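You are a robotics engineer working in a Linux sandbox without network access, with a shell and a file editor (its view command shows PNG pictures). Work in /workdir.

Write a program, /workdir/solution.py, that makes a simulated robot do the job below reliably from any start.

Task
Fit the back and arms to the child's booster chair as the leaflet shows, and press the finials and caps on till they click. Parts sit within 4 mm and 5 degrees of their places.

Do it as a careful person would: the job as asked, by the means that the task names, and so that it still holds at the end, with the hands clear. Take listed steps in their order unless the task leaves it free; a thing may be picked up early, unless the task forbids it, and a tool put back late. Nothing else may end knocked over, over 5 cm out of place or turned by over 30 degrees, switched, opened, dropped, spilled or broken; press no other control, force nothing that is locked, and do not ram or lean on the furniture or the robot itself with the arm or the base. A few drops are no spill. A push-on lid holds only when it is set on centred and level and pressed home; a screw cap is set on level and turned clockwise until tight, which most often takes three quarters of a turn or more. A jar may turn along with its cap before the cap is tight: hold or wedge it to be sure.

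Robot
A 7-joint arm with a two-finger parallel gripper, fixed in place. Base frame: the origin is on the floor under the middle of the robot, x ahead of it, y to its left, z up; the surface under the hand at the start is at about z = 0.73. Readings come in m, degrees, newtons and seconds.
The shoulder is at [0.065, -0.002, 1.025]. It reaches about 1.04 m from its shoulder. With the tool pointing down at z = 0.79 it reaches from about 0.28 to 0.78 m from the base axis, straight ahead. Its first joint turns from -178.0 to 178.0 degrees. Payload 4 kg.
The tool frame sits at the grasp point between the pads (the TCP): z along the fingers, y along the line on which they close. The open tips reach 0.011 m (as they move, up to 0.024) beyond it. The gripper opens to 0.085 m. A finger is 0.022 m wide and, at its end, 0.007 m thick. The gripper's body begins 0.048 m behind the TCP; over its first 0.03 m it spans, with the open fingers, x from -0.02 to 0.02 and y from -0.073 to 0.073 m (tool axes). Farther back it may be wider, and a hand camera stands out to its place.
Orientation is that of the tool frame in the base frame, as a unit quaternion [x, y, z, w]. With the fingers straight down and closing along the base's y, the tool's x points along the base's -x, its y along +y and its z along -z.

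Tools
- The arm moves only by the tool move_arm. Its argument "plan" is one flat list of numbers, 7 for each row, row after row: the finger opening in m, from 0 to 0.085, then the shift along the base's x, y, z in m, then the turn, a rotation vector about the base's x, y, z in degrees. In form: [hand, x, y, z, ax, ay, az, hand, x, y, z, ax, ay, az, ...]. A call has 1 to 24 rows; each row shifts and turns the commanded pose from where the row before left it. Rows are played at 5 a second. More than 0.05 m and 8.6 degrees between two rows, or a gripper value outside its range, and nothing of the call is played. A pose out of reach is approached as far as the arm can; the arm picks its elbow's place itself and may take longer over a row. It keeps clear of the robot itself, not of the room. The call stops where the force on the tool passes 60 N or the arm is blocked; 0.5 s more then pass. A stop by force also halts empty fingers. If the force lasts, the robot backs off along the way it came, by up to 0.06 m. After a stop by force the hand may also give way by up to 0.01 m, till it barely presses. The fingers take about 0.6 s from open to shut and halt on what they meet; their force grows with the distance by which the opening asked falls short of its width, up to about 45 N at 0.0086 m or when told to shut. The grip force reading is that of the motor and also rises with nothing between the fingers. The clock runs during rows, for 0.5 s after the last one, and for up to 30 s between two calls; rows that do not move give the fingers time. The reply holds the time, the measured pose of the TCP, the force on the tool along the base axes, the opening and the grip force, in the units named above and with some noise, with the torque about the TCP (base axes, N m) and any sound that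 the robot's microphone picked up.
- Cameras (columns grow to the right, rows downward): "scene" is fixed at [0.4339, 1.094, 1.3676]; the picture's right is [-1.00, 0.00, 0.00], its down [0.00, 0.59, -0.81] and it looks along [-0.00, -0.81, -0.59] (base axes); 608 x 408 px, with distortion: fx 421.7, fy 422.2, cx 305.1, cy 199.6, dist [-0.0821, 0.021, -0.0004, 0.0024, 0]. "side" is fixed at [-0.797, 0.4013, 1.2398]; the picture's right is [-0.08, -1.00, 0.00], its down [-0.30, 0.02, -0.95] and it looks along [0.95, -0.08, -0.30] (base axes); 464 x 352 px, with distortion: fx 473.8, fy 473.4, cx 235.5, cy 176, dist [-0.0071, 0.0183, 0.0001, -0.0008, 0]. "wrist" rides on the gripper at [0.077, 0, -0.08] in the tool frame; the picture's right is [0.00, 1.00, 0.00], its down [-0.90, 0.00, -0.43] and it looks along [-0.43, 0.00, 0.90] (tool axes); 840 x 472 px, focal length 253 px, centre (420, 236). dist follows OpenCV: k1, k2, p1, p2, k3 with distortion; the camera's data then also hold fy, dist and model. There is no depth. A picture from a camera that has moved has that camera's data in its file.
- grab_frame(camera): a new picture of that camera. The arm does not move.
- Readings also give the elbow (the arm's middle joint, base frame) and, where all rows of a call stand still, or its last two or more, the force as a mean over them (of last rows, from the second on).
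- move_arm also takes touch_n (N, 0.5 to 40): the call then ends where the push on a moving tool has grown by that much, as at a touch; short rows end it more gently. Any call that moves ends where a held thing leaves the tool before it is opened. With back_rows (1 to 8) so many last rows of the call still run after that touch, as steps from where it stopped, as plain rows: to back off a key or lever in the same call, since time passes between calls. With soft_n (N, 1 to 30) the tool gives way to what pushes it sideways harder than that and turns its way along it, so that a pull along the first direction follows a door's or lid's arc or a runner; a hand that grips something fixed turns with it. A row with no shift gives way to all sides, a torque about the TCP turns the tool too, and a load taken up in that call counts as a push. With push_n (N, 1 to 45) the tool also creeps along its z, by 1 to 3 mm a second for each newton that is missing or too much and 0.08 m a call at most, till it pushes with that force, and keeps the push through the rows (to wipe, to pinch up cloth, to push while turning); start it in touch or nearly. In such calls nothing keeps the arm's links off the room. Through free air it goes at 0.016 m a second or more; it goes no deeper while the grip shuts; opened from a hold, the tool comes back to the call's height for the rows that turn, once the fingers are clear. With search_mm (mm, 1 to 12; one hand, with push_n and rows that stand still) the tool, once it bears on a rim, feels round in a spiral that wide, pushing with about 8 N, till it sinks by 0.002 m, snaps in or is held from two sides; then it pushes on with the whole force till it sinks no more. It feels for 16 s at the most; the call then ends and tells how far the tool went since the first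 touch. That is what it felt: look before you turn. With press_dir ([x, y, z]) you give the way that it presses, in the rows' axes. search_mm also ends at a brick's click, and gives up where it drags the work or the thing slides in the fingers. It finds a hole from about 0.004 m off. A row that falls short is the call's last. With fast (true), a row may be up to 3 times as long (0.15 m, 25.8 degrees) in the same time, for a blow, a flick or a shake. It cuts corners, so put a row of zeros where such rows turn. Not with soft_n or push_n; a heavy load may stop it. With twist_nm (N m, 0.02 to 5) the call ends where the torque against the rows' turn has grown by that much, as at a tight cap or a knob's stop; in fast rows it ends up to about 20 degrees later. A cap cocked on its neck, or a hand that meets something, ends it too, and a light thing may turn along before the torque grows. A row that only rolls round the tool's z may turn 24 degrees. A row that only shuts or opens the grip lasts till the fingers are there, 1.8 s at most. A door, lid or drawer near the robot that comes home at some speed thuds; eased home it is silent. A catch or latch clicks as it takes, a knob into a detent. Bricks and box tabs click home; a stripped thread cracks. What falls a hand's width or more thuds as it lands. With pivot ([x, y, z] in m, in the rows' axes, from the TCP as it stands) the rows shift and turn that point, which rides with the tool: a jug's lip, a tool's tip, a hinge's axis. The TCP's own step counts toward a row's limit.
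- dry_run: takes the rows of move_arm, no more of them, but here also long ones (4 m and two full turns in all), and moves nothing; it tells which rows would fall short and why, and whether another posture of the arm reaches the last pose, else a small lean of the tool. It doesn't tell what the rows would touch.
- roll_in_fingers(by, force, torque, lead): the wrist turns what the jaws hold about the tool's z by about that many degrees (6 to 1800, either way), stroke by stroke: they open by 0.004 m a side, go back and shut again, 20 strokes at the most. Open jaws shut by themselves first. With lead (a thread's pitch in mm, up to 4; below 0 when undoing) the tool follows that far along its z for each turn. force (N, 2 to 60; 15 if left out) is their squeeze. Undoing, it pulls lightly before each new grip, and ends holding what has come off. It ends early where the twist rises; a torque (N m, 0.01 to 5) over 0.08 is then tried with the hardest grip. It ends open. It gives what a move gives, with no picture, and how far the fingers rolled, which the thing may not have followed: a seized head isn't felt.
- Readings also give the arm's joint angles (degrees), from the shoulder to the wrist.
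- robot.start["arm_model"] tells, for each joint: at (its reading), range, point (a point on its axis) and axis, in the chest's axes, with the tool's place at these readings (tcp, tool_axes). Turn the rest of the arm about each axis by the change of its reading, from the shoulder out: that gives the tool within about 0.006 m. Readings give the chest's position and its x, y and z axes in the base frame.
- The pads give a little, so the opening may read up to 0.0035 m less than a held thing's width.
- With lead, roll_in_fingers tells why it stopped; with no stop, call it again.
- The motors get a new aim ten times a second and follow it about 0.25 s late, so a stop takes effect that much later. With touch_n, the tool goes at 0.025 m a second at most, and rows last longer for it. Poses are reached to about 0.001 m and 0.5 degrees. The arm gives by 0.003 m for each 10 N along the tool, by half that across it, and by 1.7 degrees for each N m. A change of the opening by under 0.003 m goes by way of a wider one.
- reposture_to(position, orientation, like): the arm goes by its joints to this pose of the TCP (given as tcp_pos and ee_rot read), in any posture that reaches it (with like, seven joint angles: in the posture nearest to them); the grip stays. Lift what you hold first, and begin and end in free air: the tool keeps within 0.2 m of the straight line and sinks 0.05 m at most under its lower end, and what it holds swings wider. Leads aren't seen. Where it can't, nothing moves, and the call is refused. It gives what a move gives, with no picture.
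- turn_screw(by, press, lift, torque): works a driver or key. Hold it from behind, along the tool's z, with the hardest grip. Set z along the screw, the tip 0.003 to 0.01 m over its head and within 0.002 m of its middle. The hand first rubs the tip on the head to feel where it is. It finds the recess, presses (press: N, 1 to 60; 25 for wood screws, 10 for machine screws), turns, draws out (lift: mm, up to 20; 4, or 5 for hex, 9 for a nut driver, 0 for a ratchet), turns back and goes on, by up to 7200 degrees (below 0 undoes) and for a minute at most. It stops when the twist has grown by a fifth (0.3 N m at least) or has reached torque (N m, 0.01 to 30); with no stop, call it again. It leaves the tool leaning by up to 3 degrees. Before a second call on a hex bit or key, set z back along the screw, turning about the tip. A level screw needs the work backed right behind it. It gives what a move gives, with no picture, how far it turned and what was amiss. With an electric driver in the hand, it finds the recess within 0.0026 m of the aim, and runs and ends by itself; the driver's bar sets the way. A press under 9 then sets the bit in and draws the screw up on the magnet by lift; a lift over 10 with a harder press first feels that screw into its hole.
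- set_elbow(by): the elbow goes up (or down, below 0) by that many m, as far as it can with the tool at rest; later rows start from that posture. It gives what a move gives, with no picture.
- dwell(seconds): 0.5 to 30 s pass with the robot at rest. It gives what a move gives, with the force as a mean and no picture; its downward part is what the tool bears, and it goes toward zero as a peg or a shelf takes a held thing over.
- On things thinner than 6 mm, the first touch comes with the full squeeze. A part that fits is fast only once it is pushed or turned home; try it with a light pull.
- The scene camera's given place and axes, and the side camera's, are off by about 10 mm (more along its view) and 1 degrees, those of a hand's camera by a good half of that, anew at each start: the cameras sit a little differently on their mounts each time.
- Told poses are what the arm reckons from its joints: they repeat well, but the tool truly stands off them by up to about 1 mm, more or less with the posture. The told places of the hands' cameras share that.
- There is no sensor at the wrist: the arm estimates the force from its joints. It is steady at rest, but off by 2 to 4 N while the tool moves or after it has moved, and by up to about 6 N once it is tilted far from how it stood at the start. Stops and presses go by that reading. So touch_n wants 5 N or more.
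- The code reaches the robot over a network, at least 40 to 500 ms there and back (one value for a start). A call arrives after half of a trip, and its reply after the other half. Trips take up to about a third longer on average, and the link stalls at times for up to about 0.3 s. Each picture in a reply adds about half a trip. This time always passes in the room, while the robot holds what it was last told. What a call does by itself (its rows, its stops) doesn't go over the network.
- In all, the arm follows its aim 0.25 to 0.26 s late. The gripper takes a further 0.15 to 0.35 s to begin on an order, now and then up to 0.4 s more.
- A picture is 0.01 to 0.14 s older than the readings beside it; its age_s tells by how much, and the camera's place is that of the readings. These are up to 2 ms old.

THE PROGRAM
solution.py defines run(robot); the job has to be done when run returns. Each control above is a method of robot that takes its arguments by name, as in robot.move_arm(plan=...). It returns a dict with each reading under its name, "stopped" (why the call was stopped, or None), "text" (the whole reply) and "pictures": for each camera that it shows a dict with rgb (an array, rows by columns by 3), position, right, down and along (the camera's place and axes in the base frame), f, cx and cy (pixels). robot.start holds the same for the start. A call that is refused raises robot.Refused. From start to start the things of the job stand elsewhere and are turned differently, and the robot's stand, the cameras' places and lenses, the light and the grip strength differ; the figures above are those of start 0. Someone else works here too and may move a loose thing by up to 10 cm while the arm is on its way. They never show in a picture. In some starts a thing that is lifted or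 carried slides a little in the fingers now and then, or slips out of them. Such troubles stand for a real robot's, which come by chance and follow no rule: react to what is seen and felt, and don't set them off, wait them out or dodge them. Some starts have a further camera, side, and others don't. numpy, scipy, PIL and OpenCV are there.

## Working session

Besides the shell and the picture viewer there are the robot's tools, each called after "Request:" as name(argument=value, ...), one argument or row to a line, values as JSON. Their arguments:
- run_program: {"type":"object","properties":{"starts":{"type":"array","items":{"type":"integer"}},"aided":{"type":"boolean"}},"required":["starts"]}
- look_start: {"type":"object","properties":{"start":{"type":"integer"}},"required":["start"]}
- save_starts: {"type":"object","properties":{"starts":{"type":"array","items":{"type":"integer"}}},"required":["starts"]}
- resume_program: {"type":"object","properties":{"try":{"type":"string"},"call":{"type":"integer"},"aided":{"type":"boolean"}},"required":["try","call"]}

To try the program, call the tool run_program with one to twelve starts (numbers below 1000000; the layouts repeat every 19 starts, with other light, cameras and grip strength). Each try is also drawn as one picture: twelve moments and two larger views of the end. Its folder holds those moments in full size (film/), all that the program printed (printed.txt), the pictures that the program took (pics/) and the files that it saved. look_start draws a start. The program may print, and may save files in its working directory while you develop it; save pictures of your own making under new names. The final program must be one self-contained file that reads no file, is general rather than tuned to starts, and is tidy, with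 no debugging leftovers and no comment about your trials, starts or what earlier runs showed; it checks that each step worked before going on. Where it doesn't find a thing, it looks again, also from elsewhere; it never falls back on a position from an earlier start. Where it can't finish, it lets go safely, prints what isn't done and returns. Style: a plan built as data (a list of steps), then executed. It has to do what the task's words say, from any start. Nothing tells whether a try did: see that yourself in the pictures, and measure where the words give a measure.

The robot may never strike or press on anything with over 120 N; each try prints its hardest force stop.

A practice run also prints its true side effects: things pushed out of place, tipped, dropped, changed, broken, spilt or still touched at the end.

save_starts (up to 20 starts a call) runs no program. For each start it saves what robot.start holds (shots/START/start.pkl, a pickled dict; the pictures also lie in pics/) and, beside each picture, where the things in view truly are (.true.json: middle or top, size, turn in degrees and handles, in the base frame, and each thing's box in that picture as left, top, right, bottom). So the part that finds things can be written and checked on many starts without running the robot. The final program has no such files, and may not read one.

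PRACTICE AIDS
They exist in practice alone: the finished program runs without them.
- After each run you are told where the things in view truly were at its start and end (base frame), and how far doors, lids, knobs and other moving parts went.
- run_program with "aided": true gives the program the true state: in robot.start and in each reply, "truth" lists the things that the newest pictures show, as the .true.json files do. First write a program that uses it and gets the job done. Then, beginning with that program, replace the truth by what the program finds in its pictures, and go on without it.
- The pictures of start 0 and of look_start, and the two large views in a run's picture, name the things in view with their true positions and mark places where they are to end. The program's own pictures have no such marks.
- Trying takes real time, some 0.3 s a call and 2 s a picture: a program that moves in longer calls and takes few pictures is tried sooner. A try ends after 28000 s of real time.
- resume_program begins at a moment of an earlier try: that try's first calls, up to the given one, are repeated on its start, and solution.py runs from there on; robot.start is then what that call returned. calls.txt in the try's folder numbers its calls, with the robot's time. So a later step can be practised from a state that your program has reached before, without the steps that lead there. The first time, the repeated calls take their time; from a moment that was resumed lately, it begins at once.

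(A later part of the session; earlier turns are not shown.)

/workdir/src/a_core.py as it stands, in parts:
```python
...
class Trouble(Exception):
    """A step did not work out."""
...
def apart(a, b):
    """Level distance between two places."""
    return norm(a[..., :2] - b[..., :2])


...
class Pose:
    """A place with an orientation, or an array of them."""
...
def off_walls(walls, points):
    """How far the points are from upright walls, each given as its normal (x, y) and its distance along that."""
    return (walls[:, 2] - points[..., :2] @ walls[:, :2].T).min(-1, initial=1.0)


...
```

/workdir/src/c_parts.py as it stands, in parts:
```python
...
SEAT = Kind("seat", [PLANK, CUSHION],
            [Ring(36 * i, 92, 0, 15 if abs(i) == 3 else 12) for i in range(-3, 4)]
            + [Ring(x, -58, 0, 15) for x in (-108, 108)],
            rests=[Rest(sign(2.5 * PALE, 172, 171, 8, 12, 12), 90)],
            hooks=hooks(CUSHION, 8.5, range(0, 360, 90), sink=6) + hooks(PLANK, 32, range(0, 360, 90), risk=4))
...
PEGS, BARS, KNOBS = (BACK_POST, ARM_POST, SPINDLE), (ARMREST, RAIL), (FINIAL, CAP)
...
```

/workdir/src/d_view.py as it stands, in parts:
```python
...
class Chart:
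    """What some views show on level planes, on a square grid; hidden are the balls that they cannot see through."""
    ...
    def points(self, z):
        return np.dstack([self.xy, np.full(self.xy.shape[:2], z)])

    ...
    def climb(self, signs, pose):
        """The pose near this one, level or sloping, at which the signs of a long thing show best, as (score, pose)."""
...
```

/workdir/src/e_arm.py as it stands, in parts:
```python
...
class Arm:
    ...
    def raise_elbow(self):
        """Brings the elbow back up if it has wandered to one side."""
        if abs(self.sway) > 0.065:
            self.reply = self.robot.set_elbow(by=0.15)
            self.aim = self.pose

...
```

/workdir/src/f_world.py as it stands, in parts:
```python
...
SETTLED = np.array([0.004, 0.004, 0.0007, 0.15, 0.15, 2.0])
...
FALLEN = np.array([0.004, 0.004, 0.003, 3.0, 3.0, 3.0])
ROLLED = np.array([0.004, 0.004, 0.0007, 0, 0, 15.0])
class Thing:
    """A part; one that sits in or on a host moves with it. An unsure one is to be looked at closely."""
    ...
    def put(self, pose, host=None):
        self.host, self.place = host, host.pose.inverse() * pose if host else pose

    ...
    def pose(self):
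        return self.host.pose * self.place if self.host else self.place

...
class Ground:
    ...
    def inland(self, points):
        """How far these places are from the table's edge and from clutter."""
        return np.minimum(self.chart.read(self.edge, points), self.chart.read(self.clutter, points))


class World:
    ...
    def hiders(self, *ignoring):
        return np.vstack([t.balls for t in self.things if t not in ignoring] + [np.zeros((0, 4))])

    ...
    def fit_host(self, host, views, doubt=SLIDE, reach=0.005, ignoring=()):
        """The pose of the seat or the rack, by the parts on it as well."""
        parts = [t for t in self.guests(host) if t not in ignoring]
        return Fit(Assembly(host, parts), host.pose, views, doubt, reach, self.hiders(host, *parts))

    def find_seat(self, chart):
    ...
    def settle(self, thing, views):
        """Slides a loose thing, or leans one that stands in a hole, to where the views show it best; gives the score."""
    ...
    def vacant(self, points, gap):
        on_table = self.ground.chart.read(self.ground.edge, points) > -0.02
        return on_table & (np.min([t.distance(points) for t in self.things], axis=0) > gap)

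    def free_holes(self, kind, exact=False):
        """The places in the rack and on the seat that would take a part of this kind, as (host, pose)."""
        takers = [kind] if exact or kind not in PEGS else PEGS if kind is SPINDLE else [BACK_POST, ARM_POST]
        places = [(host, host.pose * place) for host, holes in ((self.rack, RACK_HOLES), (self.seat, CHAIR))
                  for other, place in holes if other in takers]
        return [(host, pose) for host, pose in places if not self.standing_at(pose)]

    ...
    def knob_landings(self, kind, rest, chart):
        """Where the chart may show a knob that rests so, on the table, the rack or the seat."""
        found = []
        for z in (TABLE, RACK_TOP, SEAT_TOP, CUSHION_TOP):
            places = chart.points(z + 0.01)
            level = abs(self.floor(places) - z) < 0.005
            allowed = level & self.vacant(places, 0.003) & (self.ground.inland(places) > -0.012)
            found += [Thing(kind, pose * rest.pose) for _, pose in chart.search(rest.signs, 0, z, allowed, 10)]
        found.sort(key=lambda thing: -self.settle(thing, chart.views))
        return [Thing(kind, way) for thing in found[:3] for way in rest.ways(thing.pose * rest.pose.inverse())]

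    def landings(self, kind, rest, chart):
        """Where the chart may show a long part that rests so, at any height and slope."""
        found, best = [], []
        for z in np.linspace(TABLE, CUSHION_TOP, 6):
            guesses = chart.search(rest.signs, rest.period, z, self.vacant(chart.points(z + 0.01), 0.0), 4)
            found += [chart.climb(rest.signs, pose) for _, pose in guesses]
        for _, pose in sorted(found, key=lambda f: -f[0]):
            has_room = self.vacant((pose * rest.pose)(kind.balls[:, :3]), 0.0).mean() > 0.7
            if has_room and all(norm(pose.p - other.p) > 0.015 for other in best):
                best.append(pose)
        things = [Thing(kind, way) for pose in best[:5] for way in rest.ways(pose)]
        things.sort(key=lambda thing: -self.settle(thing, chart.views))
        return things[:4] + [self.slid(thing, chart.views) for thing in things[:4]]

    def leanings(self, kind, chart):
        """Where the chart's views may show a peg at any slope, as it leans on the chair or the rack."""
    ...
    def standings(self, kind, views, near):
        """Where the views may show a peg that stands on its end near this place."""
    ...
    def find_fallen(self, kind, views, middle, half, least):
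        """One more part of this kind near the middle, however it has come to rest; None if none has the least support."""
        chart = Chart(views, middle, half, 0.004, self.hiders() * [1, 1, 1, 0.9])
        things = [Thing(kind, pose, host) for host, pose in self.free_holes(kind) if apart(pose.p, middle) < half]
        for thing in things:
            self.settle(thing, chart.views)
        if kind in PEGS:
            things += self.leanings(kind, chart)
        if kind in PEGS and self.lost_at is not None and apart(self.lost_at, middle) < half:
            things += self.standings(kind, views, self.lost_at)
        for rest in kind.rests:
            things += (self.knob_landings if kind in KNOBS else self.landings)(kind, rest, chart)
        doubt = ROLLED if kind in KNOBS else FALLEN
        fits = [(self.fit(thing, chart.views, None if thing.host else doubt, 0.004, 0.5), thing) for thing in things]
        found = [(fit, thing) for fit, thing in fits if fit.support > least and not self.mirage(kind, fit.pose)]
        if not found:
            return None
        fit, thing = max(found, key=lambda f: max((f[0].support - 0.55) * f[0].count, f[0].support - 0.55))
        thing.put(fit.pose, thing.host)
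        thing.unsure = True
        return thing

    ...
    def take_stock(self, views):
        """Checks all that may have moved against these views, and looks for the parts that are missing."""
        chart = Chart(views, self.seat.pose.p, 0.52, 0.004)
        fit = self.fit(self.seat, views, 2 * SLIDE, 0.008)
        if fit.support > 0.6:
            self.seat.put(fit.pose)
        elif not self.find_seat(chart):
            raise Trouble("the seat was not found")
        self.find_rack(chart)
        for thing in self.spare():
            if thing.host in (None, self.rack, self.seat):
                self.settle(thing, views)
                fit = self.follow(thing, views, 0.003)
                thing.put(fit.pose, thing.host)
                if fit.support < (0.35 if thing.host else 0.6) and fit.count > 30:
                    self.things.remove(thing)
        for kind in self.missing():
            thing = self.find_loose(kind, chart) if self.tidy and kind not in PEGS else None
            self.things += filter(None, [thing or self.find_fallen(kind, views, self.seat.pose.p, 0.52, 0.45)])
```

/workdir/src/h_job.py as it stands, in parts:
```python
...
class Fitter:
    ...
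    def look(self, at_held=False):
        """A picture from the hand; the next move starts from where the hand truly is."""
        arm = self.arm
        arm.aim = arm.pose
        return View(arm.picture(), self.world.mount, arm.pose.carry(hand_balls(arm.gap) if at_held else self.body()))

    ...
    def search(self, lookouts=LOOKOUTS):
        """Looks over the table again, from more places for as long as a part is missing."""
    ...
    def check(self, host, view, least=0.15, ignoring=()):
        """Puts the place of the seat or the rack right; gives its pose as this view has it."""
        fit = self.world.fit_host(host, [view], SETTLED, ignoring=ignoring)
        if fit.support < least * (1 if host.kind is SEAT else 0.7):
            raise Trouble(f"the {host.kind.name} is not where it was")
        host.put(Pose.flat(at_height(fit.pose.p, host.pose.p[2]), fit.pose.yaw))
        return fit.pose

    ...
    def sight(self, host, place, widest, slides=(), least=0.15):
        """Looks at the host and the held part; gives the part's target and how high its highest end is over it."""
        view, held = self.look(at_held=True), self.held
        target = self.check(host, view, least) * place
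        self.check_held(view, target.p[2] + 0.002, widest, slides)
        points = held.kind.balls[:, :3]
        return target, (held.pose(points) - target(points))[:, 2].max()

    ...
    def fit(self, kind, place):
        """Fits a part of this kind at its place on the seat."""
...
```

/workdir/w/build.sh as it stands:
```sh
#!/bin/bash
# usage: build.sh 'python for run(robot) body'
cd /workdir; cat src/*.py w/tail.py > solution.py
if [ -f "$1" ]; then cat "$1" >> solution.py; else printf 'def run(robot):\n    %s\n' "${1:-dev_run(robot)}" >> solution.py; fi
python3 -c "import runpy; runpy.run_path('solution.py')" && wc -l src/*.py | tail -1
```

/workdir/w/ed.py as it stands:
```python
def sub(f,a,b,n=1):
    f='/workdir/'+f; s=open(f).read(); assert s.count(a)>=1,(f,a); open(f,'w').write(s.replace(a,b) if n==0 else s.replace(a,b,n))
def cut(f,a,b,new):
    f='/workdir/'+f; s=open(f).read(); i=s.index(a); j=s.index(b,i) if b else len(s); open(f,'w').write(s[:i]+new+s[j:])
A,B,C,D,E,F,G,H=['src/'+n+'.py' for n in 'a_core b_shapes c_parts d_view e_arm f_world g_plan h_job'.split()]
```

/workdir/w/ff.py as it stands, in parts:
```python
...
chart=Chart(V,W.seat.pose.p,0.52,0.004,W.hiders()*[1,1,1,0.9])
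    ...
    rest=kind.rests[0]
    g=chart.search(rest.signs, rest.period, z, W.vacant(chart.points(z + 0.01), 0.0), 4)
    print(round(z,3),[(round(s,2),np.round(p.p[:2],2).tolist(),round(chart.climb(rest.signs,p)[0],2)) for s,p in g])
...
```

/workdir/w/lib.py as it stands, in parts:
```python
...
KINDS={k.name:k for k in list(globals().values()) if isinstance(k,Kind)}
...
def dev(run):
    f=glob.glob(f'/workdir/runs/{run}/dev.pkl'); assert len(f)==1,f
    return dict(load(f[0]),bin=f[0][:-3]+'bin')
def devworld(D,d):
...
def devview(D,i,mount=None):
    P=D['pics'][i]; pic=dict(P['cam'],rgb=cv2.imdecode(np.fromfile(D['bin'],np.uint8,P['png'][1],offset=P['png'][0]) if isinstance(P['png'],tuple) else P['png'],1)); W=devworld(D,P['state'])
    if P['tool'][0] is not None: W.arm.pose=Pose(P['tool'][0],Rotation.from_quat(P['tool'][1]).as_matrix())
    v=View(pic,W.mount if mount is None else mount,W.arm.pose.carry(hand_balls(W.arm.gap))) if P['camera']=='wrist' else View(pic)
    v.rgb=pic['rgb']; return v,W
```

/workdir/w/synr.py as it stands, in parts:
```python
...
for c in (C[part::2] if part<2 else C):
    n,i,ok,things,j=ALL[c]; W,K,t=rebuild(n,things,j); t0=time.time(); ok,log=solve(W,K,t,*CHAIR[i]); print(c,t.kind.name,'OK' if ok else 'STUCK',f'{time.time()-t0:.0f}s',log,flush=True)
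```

```bash
cd /workdir/w; python3 - <<'E'
from ed import *
sub(F,'''            guesses = chart.search(rest.signs, rest.period, z, self.vacant(chart.points(z + 0.01), 0.0), 4)
            found += [chart.climb(rest.signs, pose) for _, pose in guesses]
''','''            places = chart.points(z + 0.01)
            allowed = self.vacant(places, 0.0) & (self.ground.inland(places) > -0.012)
            found += [chart.climb(rest.signs, pose) for _, pose in chart.search(rest.signs, rest.period, z, allowed, 4)]
''')
sub(F,'''        if fit.support > 0.6:
            self.seat.put(fit.pose)
        elif not self.find_seat(chart):
            raise Trouble("the seat was not found")
''','''        if fit.support > 0.6 or not self.find_seat(chart):
            if fit.support < 0.4:
                raise Trouble("the seat was not found")
            self.seat.put(fit.pose)
''')
E
sed -i 's/W.vacant(chart.points(z + 0.01), 0.0), 4)/W.vacant(chart.points(z + 0.01), 0.0)\&(W.ground.inland(chart.points(z))>-0.012), 4)/' ff.py; python3 ff.py 046_start228:42 armrest 2>&1 | cut -c1-220; python3 ff.py 046_start224:45 armrest 2>&1 | cut -c1-220
```

```text
[ WARN:0@8.329] global loadsave.cpp:1063 imwrite_ Unsupported depth image for selected encoder is fallbacked to CV_8U.
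lost at [0.35390266 0.48521338 0.98981954]
[([0.374, 0.622, 0.736], 0), ([0.309, 0.493, 0.775], 24)]
0.73 [(0.87, [0.27, 0.85], np.float64(0.62)), (0.8, [0.3, 0.88], np.float64(0.62)), (0.8, [0.55, 0.31], np.float64(0.43)), (0.8, [0.28, 0.87], np.float64(0.62))]
0.742 [(0.78, [0.37, 0.62], np.float64(0.78)), (0.77, [0.3, 0.87], np.float64(0.62)), (0.71, [0.32, 0.89], np.float64(0.61)), (0.65, [0.33, 0.58], np.float64(0.77))]
0.753 [(0.87, [0.39, 0.87], np.float64(0.5)), (0.85, [0.36, 0.83], np.float64(0.56)), (0.85, [0.34, 0.81], np.float64(0.57)), (0.79, [0.3, 0.71], np.float64(0.44))]
0.765 [(0.88, [0.36, 0.82], np.float64(0.59)), (0.88, [0.39, 0.85], np.float64(0.59)), (0.87, [0.34, 0.8], np.float64(0.61)), (0.79, [0.41, 0.87], np.float64(0.57))]
0.776 [(0.89, [0.37, 0.81], np.float64(0.61)), (0.89, [0.39, 0.83], np.float64(0.59)), (0.87, [0.35, 0.79], np.float64(0.63)), (0.75, [0.42, 0.86], np.float64(0.59))]
0.788 [(0.85, [0.34, 0.82], np.float64(0.64)), (0.87, [0.37, 0.79], np.float64(0.62)), (0.88, [0.39, 0.81], np.float64(0.59)), (0.85, [0.35, 0.77], np.float64(0.64))]
[0.264 0.847 0.737] lean 9 sup 0.65 ends 0.17 n 481 inland -0.049
[0.264 0.847 0.737] lean 9 sup 0.65 ends 0.20 n 483 inland -0.049
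[0.289 0.775 0.789] lean 2 sup 0.57 ends 0.17 n 475 inland -0.064
[0.289 0.775 0.789] lean 2 sup 0.55 ends 0.13 n 483 inland -0.064
[0.214 0.797 0.737] lean 9 sup 0.67 ends 0.33 n 521 inland -0.053
[0.201 0.783 0.737] lean 9 sup 0.68 ends 0.37 n 527 inland -0.053
[0.312 0.798 0.789] lean 2 sup 0.57 ends 0.16 n 471 inland -0.063
[0.319 0.805 0.789] lean 2 sup 0.56 ends 0.17 n 482 inland -0.063
[ WARN:0@7.981] global loadsave.cpp:1063 imwrite_ Unsupported depth image for selected encoder is fallbacked to CV_8U.
lost at [0.44272139 0.50501017 0.99124879]
[([0.406, 0.773, 0.736], 0), ([0.441, 0.509, 0.803], 90)]
0.73 [(0.58, [0.3, 0.96], np.float64(0.65)), (0.6, [0.18, 0.84], np.float64(0.63)), (0.59, [0.37, 0.9], np.float64(0.6)), (0.58, [0.62, 0.26], np.float64(0.42))]
0.742 [(0.81, [0.41, 0.76], np.float64(0.65)), (0.69, [0.39, 0.74], np.float64(0.65)), (0.61, [0.44, 0.8], np.float64(0.55)), (0.56, [0.32, 0.96], np.float64(0.59))]
0.753 [(0.8, [0.37, 0.92], np.float64(0.52)), (0.76, [0.33, 0.82], np.float64(0.55)), (0.71, [0.3, 0.79], np.float64(0.47)), (0.72, [0.41, 0.76], np.float64(0.65))]
0.765 [(0.78, [0.4, 0.94], np.float64(0.53)), (0.74, [0.38, 0.92], np.float64(0.52)), (0.76, [0.33, 0.8], np.float64(0.48)), (0.71, [0.31, 0.78], np.float64(0.48))]
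0.776 [(0.78, [0.41, 0.93], np.float64(0.54)), (0.81, [0.38, 0.9], np.float64(0.58)), (0.77, [0.43, 0.95], np.float64(0.51)), (0.71, [0.33, 0.78], np.float64(0.49))]
0.788 [(0.71, [0.41, 0.92], np.float64(0.54)), (0.78, [0.38, 0.94], np.float64(0.62)), (0.72, [0.38, 0.89], np.float64(0.57)), (0.65, [0.43, 0.94], np.float64(0.51))]
[0.234 0.888 0.738] lean 8 sup 0.63 ends 0.39 n 494 inland -0.052
[0.235 0.888 0.738] lean 8 sup 0.63 ends 0.35 n 497 inland -0.052
[0.249 0.902 0.738] lean 8 sup 0.62 ends 0.33 n 483 inland -0.053
[0.235 0.888 0.738] lean 8 sup 0.59 ends 0.27 n 491 inland -0.052
[0.234 0.888 0.738] lean 8 sup 0.64 ends 0.39 n 497 inland -0.052
[0.235 0.888 0.738] lean 8 sup 0.64 ends 0.37 n 498 inland -0.052
[0.249 0.903 0.738] lean 8 sup 0.62 ends 0.32 n 485 inland -0.053
[0.249 0.903 0.738] lean 8 sup 0.62 ends 0.31 n 484 inland -0.052
```

```bash
cd /workdir/w; python3 - <<'E'
from ed import *
sub(F,'''        chart = Chart(views, middle, half, 0.004, self.hiders() * [1, 1, 1, 0.9])
        things = [Thing(kind, pose, host) for host, pose in self.free_holes(kind) if apart(pose.p, middle) < half]
        for thing in things:
            self.settle(thing, chart.views)
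        if kind in PEGS:
            things += self.leanings(kind, chart)
        if kind in PEGS and self.lost_at is not None and apart(self.lost_at, middle) < half:
            things += self.standings(kind, views, self.lost_at)
        for rest in kind.rests:
            things += (self.knob_landings if kind in KNOBS else self.landings)(kind, rest, chart)
        doubt = ROLLED if kind in KNOBS else FALLEN
        fits = [(self.fit(thing, chart.views, None if thing.host else doubt, 0.004, 0.5), thing) for thing in things]
''','''        hidden, lost_here = self.hiders() * [1, 1, 1, 0.9], self.lost_at is not None and apart(self.lost_at, middle) < half
        charts = [Chart(views, middle, half, 0.004, hidden)]
        things = [Thing(kind, pose, host) for host, pose in self.free_holes(kind) if apart(pose.p, middle) < half]
        for thing in things:
            self.settle(thing, views)
        if kind in PEGS:
            things += self.leanings(kind, charts[0]) + (self.standings(kind, views, self.lost_at) if lost_here else [])
        if kind in BARS and lost_here and half > 0.2:
            charts.append(Chart(views, self.lost_at, 0.14, 0.004, hidden))
        for rest, chart in product(kind.rests, charts):
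            things += (self.knob_landings if kind in KNOBS else self.landings)(kind, rest, chart)
        doubt = ROLLED if kind in KNOBS else FALLEN
        fits = [(self.fit(thing, views, None if thing.host else doubt, 0.004, 0.5), thing) for thing in things]
''')
E
head -30 ../src/a_core.py
cat > ff2.py <<'E'
from lib import *
for a in sys.argv[1:]:
    run,st,name=a.split(':'); D=dev(run); S=D['states'][int(st)]; nxt=D['states'][int(st)+1]['call']
    idx=[i for i,p in enumerate(D['pics']) if S['call']<p['state']['call']<=nxt][:5]
    V=[devview(D,i)[0] for i in idx]; W=devworld(D,S); kind=KINDS[name.replace('_',' ')]
    W.things=[t for t in W.things if not(t.kind is kind and t.unsure)]
    prev=D['states'][int(st)-1]; W.lost_at=next((Pose(*prev['tool'])(p) for n,p,R,h,x in prev['things'] if h=='arm'),None)
    t0=time.time(); t=W.find_fallen(kind,V,W.seat.pose.p,0.52,0.45)
    print(a,np.round(W.lost_at,2),t and np.round(t.middle,3),t and round(t.pose.lean),[(u['centre'],u['tilt']) for u in D['pics'][idx[-1]]['truth'] if name.split('_')[-1] in u['name'] and 'cap' not in u['name']],f"{time.time()-t0:.0f}s")
E
```

```text
from collections import namedtuple
from contextlib import contextmanager, suppress
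from copy import copy
from itertools import islice

import cv2
import numpy as np
from scipy.spatial.transform import Rotation

UP = np.array([0.0, 0.0, 1.0])
DOWN = np.diag([1.0, -1.0, -1.0])
MM = 0.001


class Trouble(Exception):
    """A step did not work out."""


class Slipped(Trouble):
    """The part is no longer between the fingers."""


class NoWay(Trouble):
    """The hand cannot get there; it has not moved."""


# --------------------------------------------------------------------------- geometry

def heading(degrees):
    a = np.radians(degrees)
```

```bash
cd /workdir/w; sed -i 's/from itertools import islice/from itertools import islice, product/' ../src/a_core.py; python3 ff2.py 046_start228:42:armrest 046_start224:45:armrest; grep -n "Slipped" ../src/*.py | cut -c1-120
```

```text
046_start228:42:armrest [0.35 0.49 0.99] [0.308 0.492 0.773] 23 [([0.374, 0.622, 0.736], 0), ([0.309, 0.493, 0.775], 24)] 8s
046_start224:45:armrest [0.44 0.51 0.99] [0.234 0.888 0.738] 8 [([0.406, 0.773, 0.736], 0), ([0.441, 0.509, 0.803], 90)] 8s
../src/a_core.py:19:class Slipped(Trouble):
../src/e_arm.py:91:                raise Slipped("the part slipped out of the fingers")
```

```bash
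cd /workdir; for f in $(grep -l "slipped out" runs/0*/dev.txt); do awk -v f=$(echo $f | cut -d/ -f2) '/== take/{k=$0} /!!.*slipped out/{if(!d){sub(/.*cost [0-9.]* /,"",k); sub(/ [0-9] .*/,"",k); printf "%s:%s ", f, k; d=1}}' $f; tail -c 300 $(dirname $f)/printed.txt | grep -o "finished\|GAVE UP\|CRASH" | head -1; echo; done | grep . | paste -sd' ' | fold -w 200; ls runs | grep -c start; ls runs | grep "^0[2-4]" | wc -l
```

```text
017_start11:armrest  017_start2:spindle  021_start2:arm post  021_start42:cap  021_start9:finial  024_start2:arm post  028_start4:back post GAVE UP 029_start10:finial GAVE UP 029_start13:spindle GAVE 
UP 029_start6:finial GAVE UP 030_start129:armrest GAVE UP 031_start134:armrest finished 031_start147:spindle GAVE UP 033_start139:cap finished 034_start165:spindle finished 034_start170:armrest finish
ed 035_start173:armrest GAVE UP 036_start188:arm post finished 036_start192:spindle GAVE UP 042_start204:armrest finished 043_start205:crest rail finished 044_start213:arm post GAVE UP 044_start215:ar
mrest finished 044_start219:armrest finished 046_start226:back post GAVE UP 046_start230:armrest GAVE UP
221
170
```

```bash
cd /workdir; diff -r w/src_old11 src | grep -c "^[<>]"; diff -r w/src_old11 src | head -90; grep -n "==\|!!\|FORCED\|find_" runs/046_start226/dev.txt | cut -c1-140 | awk '/slipped|FORCED/{p=1} p' | grep -v "press\|let_go\|verify\|lower\|set_down\|== take" | head -50
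```

```text
32
diff -r w/src_old11/a_core.py src/a_core.py
4c4
< from itertools import islice
---
> from itertools import islice, product
diff -r w/src_old11/f_world.py src/f_world.py
323,324c323,325
<             guesses = chart.search(rest.signs, rest.period, z, self.vacant(chart.points(z + 0.01), 0.0), 4)
<             found += [chart.climb(rest.signs, pose) for _, pose in guesses]
---
>             places = chart.points(z + 0.01)
>             allowed = self.vacant(places, 0.0) & (self.ground.inland(places) > -0.012)
>             found += [chart.climb(rest.signs, pose) for _, pose in chart.search(rest.signs, rest.period, z, allowed, 4)]
392c393,394
<         chart = Chart(views, middle, half, 0.004, self.hiders() * [1, 1, 1, 0.9])
---
>         hidden, lost_here = self.hiders() * [1, 1, 1, 0.9], self.lost_at is not None and apart(self.lost_at, middle) < half
>         charts = [Chart(views, middle, half, 0.004, hidden)]
395c397
<             self.settle(thing, chart.views)
---
>             self.settle(thing, views)
397,400c399,402
<             things += self.leanings(kind, chart)
<         if kind in PEGS and self.lost_at is not None and apart(self.lost_at, middle) < half:
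<             things += self.standings(kind, views, self.lost_at)
<         for rest in kind.rests:
---
>             things += self.leanings(kind, charts[0]) + (self.standings(kind, views, self.lost_at) if lost_here else [])
>         if kind in BARS and lost_here and half > 0.2:
>             charts.append(Chart(views, self.lost_at, 0.14, 0.004, hidden))
>         for rest, chart in product(kind.rests, charts):
403c405
<         fits = [(self.fit(thing, chart.views, None if thing.host else doubt, 0.004, 0.5), thing) for thing in things]
---
>         fits = [(self.fit(thing, views, None if thing.host else doubt, 0.004, 0.5), thing) for thing in things]
420c422,424
<         if fit.support > 0.6:
---
>         if fit.support > 0.6 or not self.find_seat(chart):
>             if fit.support < 0.4:
>                 raise Trouble("the seat was not found")
422,423d425
<         elif not self.find_seat(chart):
<             raise Trouble("the seat was not found")
diff -r w/src_old11/h_job.py src/h_job.py
356c356
<                 raise Trouble(f"the {held.kind.name} has swung too far in the fingers")
---
>                 break
365c365
<             if touched and lift < (0.012 if peg else 0.005):
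---
>             if touched and lift < (0.012 if peg or held.kind is ARMREST else 0.005):
113:[ 77 167.7]    FORCED DROP
116:[ 78 170.5] !!  fit forced drop
117:[ 78 170.5] == recover (state 17)
120:[ 80 173.8] == search (state 18)
131:[ 90 187.9]     find_rack True
132:[ 90 187.9]     find_fallen back post [0.804 0.011 0.743] lean 90 None TRUE e2 t90
133:[ 90 187.9] == look_closely (state 19) back post
145:[101 230.5]     find_fallen back post [0.805 0.01  0.741] lean 90 None TRUE e1 t90
146:[101 230.5] == fit (state 20) back post 
147:[101 230.5] == rearrange (state 21) back post 
159:[108 265.2] !!  rearrange the part slipped out of the fingers
160:[108 265.2] !!  fit the part slipped out of the fingers
161:[108 265.2] == recover (state 24)
164:[110 268.5] == search (state 25)
175:[120 283.7]     find_rack True
176:[120 283.7]     find_fallen back post [0.802 0.045 0.744] lean 90 None TRUE e2 t90
177:[120 283.7] == look_closely (state 26) back post
190:[132 329.1]     find_fallen back post [0.802 0.045 0.742] lean 90 None TRUE e1 t90
191:[132 329.1] == fit (state 27) back post 
192:[132 329.1] == rearrange (state 28) back post 
246:[162 409.2] == fit (state 38) back post 
259:[170 429.8]    FORCED DROP
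262:[171 432.8] !!  fit forced drop
263:[171 432.8] == recover (state 41)
266:[173 436.8] == search (state 42)
277:[183 450.9]     find_rack True
278:[183 450.9]     find_fallen back post [ 0.409 -0.039  0.76 ] lean 110 None TRUE e2 t110
279:[183 450.9] == look_closely (state 43) back post
297:[200 502.0]     find_fallen back post [ 0.408 -0.038  0.758] lean 111 None TRUE e1 t110
298:[200 502.0] == fit (state 44) back post 
299:[200 502.0] == rearrange (state 45) back post 
357:[234 596.5] == fit (state 55) arm post 
394:[250 625.2] == fit (state 62) arm post 
431:[266 652.6] == fit (state 69) armrest 
495:[293 699.2] == fit (state 76) armrest 
559:[320 746.4] == fit (state 83) spindle 
570:[326 760.4]    FORCED DROP
573:[327 763.4] !!  fit forced drop
574:[327 763.4] == recover (state 86)
577:[329 766.6] == search (state 87)
588:[339 781.8]     find_rack True
589:[339 781.8]     find_fallen spindle [ 0.657 -0.041  0.781] lean 78 None TRUE e1 t78
590:[339 781.8] == look_closely (state 88) spindle
605:[353 829.1]     find_fallen spindle [ 0.656 -0.042  0.78 ] lean 78 None TRUE e1 t78
606:[353 829.1] == fit (state 89) spindle 
607:[353 829.1] == rearrange (state 90) spindle 
668:[390 923.9] == fit (state 100) spindle 
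705:[406 952.9] == fit (state 107) spindle 
742:[422 978.5] == fit (state 114) spindle 
779:[438 1003.9] == fit (state 121) spindle 
```

```bash
cd /workdir/w; python3 - <<'E'
from ed import *
sub(H,'''        fit = self.world.fit_host(host, [view], SETTLED, ignoring=ignoring)
        if fit.support < least * (1 if host.kind is SEAT else 0.7):
''','''        fit = self.world.fit_host(host, [view], SETTLED, ignoring=ignoring)
        if fit.count < 12:
            return host.pose
        if fit.support < least * (1 if host.kind is SEAT else 0.7):
''')
sub(H,'''"""Puts the place of the seat or the rack right; gives its pose as this view has it."""''','''"""Puts the place of the seat or the rack right, if it is in sight; gives its pose as this view has it."""''')
sub(H,'''        view, held = self.look(at_held=True), self.held
''','''        if off_walls(self.kin.walls, np.array(self.arm.reply["elbow"])) < 0.14:
            self.arm.raise_elbow()
        view, held = self.look(at_held=True), self.held
''')
E
grep -n -A4 "def off_walls" ../src/a_core.py; cd ..; for f in $(grep -l "slipped out" runs/0[2-4]*/dev.txt); do n=$(grep -n "slipped out" $f | head -1 | cut -d: -f1); echo "$(echo $f | cut -d/ -f2) $(head -$n $f | grep '== take' | tail -1 | cut -c1-14,32-60) | $(head -$n $f | grep '==' | tail -1 | cut -c12-24) | $(head -$n $f | grep ' move' | tail -1 | sed 's/F \[.*gap/gap/' | cut -c1-150)"; done
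```

```text
148:def off_walls(walls, points):
149-    """How far the points are from upright walls, each given as its normal (x, y) and its distance along that."""
150-    return (walls[:, 2] - points[..., :2] @ walls[:, :2].T).min(-1, initial=1.0)
151-
152-
021_start2 [ 88 146.7] ==cost 0.2 arm post |  == take (sta | [ 94 159.2]   move 10  [0.5387 0.918 ] [72  2  0  1] gap 0.0
021_start42 [ 25  62.6] ==ost 0.2 cap |  == set_down  | [ 32  77.0]   move 9 {'touch_n': 8.0} [0.4555 0.7675] [77  0  0  0] gap 0.0 stopped in row 7: the held thing left the tool; the commanded pose is now 
021_start9 [211 367.7] ==cost 1.1 finial |  == take (sta | [216 379.5]   move 3  [0.7069 0.7967] [ 41 -41   0   0] gap 0.0
024_start2 [ 61 130.5] ==cost 0.2 arm post |  == take (sta | [ 67 144.8]   move 13  [0.5414 0.9212] [73  2  1  0] gap 0.0 stopped in row 13: the held thing left the tool; the commanded pose is now the measured o
028_start4 [ 63 148.8] ==cost 0.5 back post 0 None |  == set_down  | [ 70 167.0]   move 10  [0.6081 0.9707] [52 -9  0  0] gap 0.0 stopped in row 9: the held thing left the tool; the commanded pose is now the measured on
029_start10 [ 15  27.3] ==ost 2.2 finial 0 None |  == set_down  | [ 22  47.6]   move 5  [0.6764 0.7867] [74  0 10  0] gap 0.0
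029_start13 [387 731.0] ==cost 4.8 spindle 3 None |  == set_down  | [394 753.5]   move 6  [0.6045 0.7956] [ 68  34 -21  -1] gap 0.0 stopped in row 3: the held thing left the tool; the commanded pose is now the measured
029_start6 [ 15  26.4] ==ost 1.7 finial 0 None |  == set_down  | [ 22  48.6]   move 8  [0.5799 0.7858] [72  0  0  0] gap 0.0
030_start129 [192 343.9] ==cost 6.7 armrest 0 None |  == search (s | [264 451.2]   move 14  [0.6633 1.0306] [57 77 43  1] gap 0.0 heard: thud stopped in row 3: the held thing left the tool; the commanded pose is now the
031_start134 [ 79 171.5] ==cost 26.9 armrest 0 None |  == take (sta | [ 86 189.7]   move 11 {'touch_n': 8.0} [0.6296 0.7951] [83 40  0  0] gap 0.0 stopped in row 1: the held thing left the tool; the commanded pose is now
031_start147 [180 326.5] ==cost 0.3 spindle 0 None |  == set_down  | [187 341.9]   move 21  [0.5836 0.9898] [52 54  1  0] gap 0.0 stopped in row 21: the held thing left the tool; the commanded pose is now the measured o
033_start139 [370 612.3] == cost 1.7 cap 0 None |  == set_down  | [377 626.1]   move 9  [0.6844 0.9205] [64 -5 10  0] gap 0.0 elb -36 stopped in row 9: the held thing left the tool; the commanded pose is now the meas
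034_start165 [192 304.6] ==cost 0.2 spindle 0 None |  == take (sta | [198 314.1]   move 3  [0.5269 0.946 ] [19 -7  1  0] gap 0.0 elb 35
034_start170 [139 224.3] ==cost 10.5 armrest 1 None |  == set_down  | [147 241.4]   move 12  [0.8121 0.8443] [68 37 16 20] gap 0.0 elb 10 stopped in row 10: the held thing left the tool; the commanded pose is now the mea
035_start173 [108 196.3] ==cost 5.6 armrest 0 None |  == take (sta | [114 209.1]   move 3  [0.7651 0.7975] [ 76 -34  20   0] gap 0.0 elb -1
036_start188 [120 235.1] ==cost 9.2 arm post 0 None |  == take (sta | [126 261.4]   move 3  [0.7332 0.8004] [ 16 -97  30 -15] gap 0.0 elb 19
036_start192 [156 320.8] ==cost 0.2 spindle 0 None |  == take (sta | [162 333.2]   move 3  [0.5122 0.9451] [37 -6  0  0] gap 0.0 elb 5
042_start204 [132 237.0] ==cost 9.1 armrest 1 None |  == take (sta | [138 250.5]   move 3  [0.7206 0.7945] [61 76  0  0] gap 0.9 elb -14
043_start205 [287 495.5] ==cost 6.2 crest rail 0 None |  == set_down  | [295 508.5]   move 10  [0.5327 0.9835] [38  0 11  3] gap 0.0 elb -28 stopped in row 7: the held thing left the tool; the commanded pose is now the mea
044_start213 [ 52 107.7] ==cost 0.2 arm post 0 None |  == set_down  | [ 59 122.4]   move 10  [0.5043 0.9218] [62 -2  0  0] gap 0.0 elb -40
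044_start215 [179 329.4] ==cost 3.9 armrest 0 None |  == take (sta | [186 342.2]   move 3  [0.8061 0.7968] [ 64 -16  20   0] gap 0.0 elb -9
044_start219 [ 93 177.9] ==cost 2.0 armrest 0 None |  == take (sta | [100 193.4]   move 3  [0.5978 0.7964] [ 81 120  10   0] gap 0.4 elb -96
046_start226 [101 230.5] ==cost 12.7 back post 1 None |  == set_down  | [108 265.2]   move 21  [0.7076 0.8424] [10 14  0 11] gap 0.0 elb -22 stopped in row 9: the held thing left the tool; the commanded pose is now the mea
046_start230 [ 86 133.6] ==cost 3.0 armrest 0 None |  == take (sta | [ 93 145.8]   move 3  [0.7586 0.7972] [ 70 -32  20   0] gap 0.0 elb 0
```

```bash
cd /workdir; w/build.sh 'dev_run(robot,resume=("046_start230",40),last=9)'; grep "state 40)" runs/046_start230/dev.txt; awk 'length>124{print FILENAME": "FNR}' src/*.py
```

```text
  2185 total
[158 279.1] == set_down (state 40) cost 2.9 armrest 0 seat
```

Request:
resume_program(
  try="046_start230",
  call=158,
  aided=true,
)

```text
start 230: the program ran to its end; ended at 396 s after 76 calls; force stops 0; side effects: none; picture: runs/047_start230/film.png
truly, at the start (base frame, m): booster chair seat middle [0.34, 0.482, 0.759], turned -45.0 degrees; chair back post middle [0.574, 0.41, 0.844], turned -44.0 degrees; chair back post middle [0.54, 0.443, 0.844], turned -44.0 degrees; chair arm post middle [0.435, 0.266, 0.795], turned -44.0 degrees; chair arm post middle [0.401, 0.3, 0.795], turned -44.0 degrees; chair spindle middle [0.539, 0.374, 0.826], turned -44.0 degrees; chair spindle middle [0.505, 0.407, 0.826], turned -44.0 degrees; chair spindle middle [0.505, 0.338, 0.826], turned -44.0 degrees; chair spindle middle [0.47, 0.371, 0.826], turned -44.0 degrees; chair spindle middle [0.47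, 0.302, 0.826], turned -44.0 degrees; chair armrest middle [0.325, 0.713, 0.736], turned -52.0 degrees; chair armrest middle [0.255, 0.757, 0.736], turned -47.0 degrees; red crest rail middle [0.596, 0.294, 0.747], turned 59.0 degrees; red chair finial middle [0.192, 0.58, 0.741], turned 86.0 degrees; red chair finial middle [0.277, 0.279, 0.741], turned -107.0 degrees; dark armrest cap middle [0.434, 0.638, 0.738], turned -125.0 degrees
truly, at the end (base frame, m): booster chair seat middle [0.34, 0.482, 0.759], turned -45.0 degrees; chair back post middle [0.482, 0.47, 0.864], turned -44.0 degrees; chair back post middle [0.329, 0.623, 0.864], turned -15.0 degrees; chair arm post middle [0.375, 0.364, 0.815], turned -32.0 degrees; chair arm post middle [0.223, 0.517, 0.815], turned -26.0 degrees; chair spindle middle [0.539, 0.374, 0.826], turned -44.0 degrees; chair spindle middle [0.505, 0.407, 0.826], turned -44.0 degrees; chair spindle middle [0.505, 0.338, 0.826], turned -44.0 degrees; chair spindle middle [0.47, 0.371, 0.826], turned -44.0 degrees; chair spindle middle [0.405, 0.547, 0.846], turned -16.0 degrees; chair armrest middle [0.271, 0.566, 0.857], turned -45.0 degrees; chair armrest middle [0.424, 0.413, 0.857], turned -45.0 degrees; red crest rail middle [0.596, 0.294, 0.747], turned 59.0 degrees; red chair finial middle [0.192, 0.58, 0.741], turned 86.0 degrees; red chair finial middle [0.277, 0.279, 0.741], turned -107.0 degrees; dark armrest cap middle [0.434, 0.638, 0.738], turned -125.0 degrees
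finished 395.5
```

```bash
cd /workdir; cat src/*.py > solution.py; cp solution.py w/final_v1.py; python3 -c "import runpy; runpy.run_path('solution.py')" && wc -l solution.py
```

```text
2185 solution.py
```

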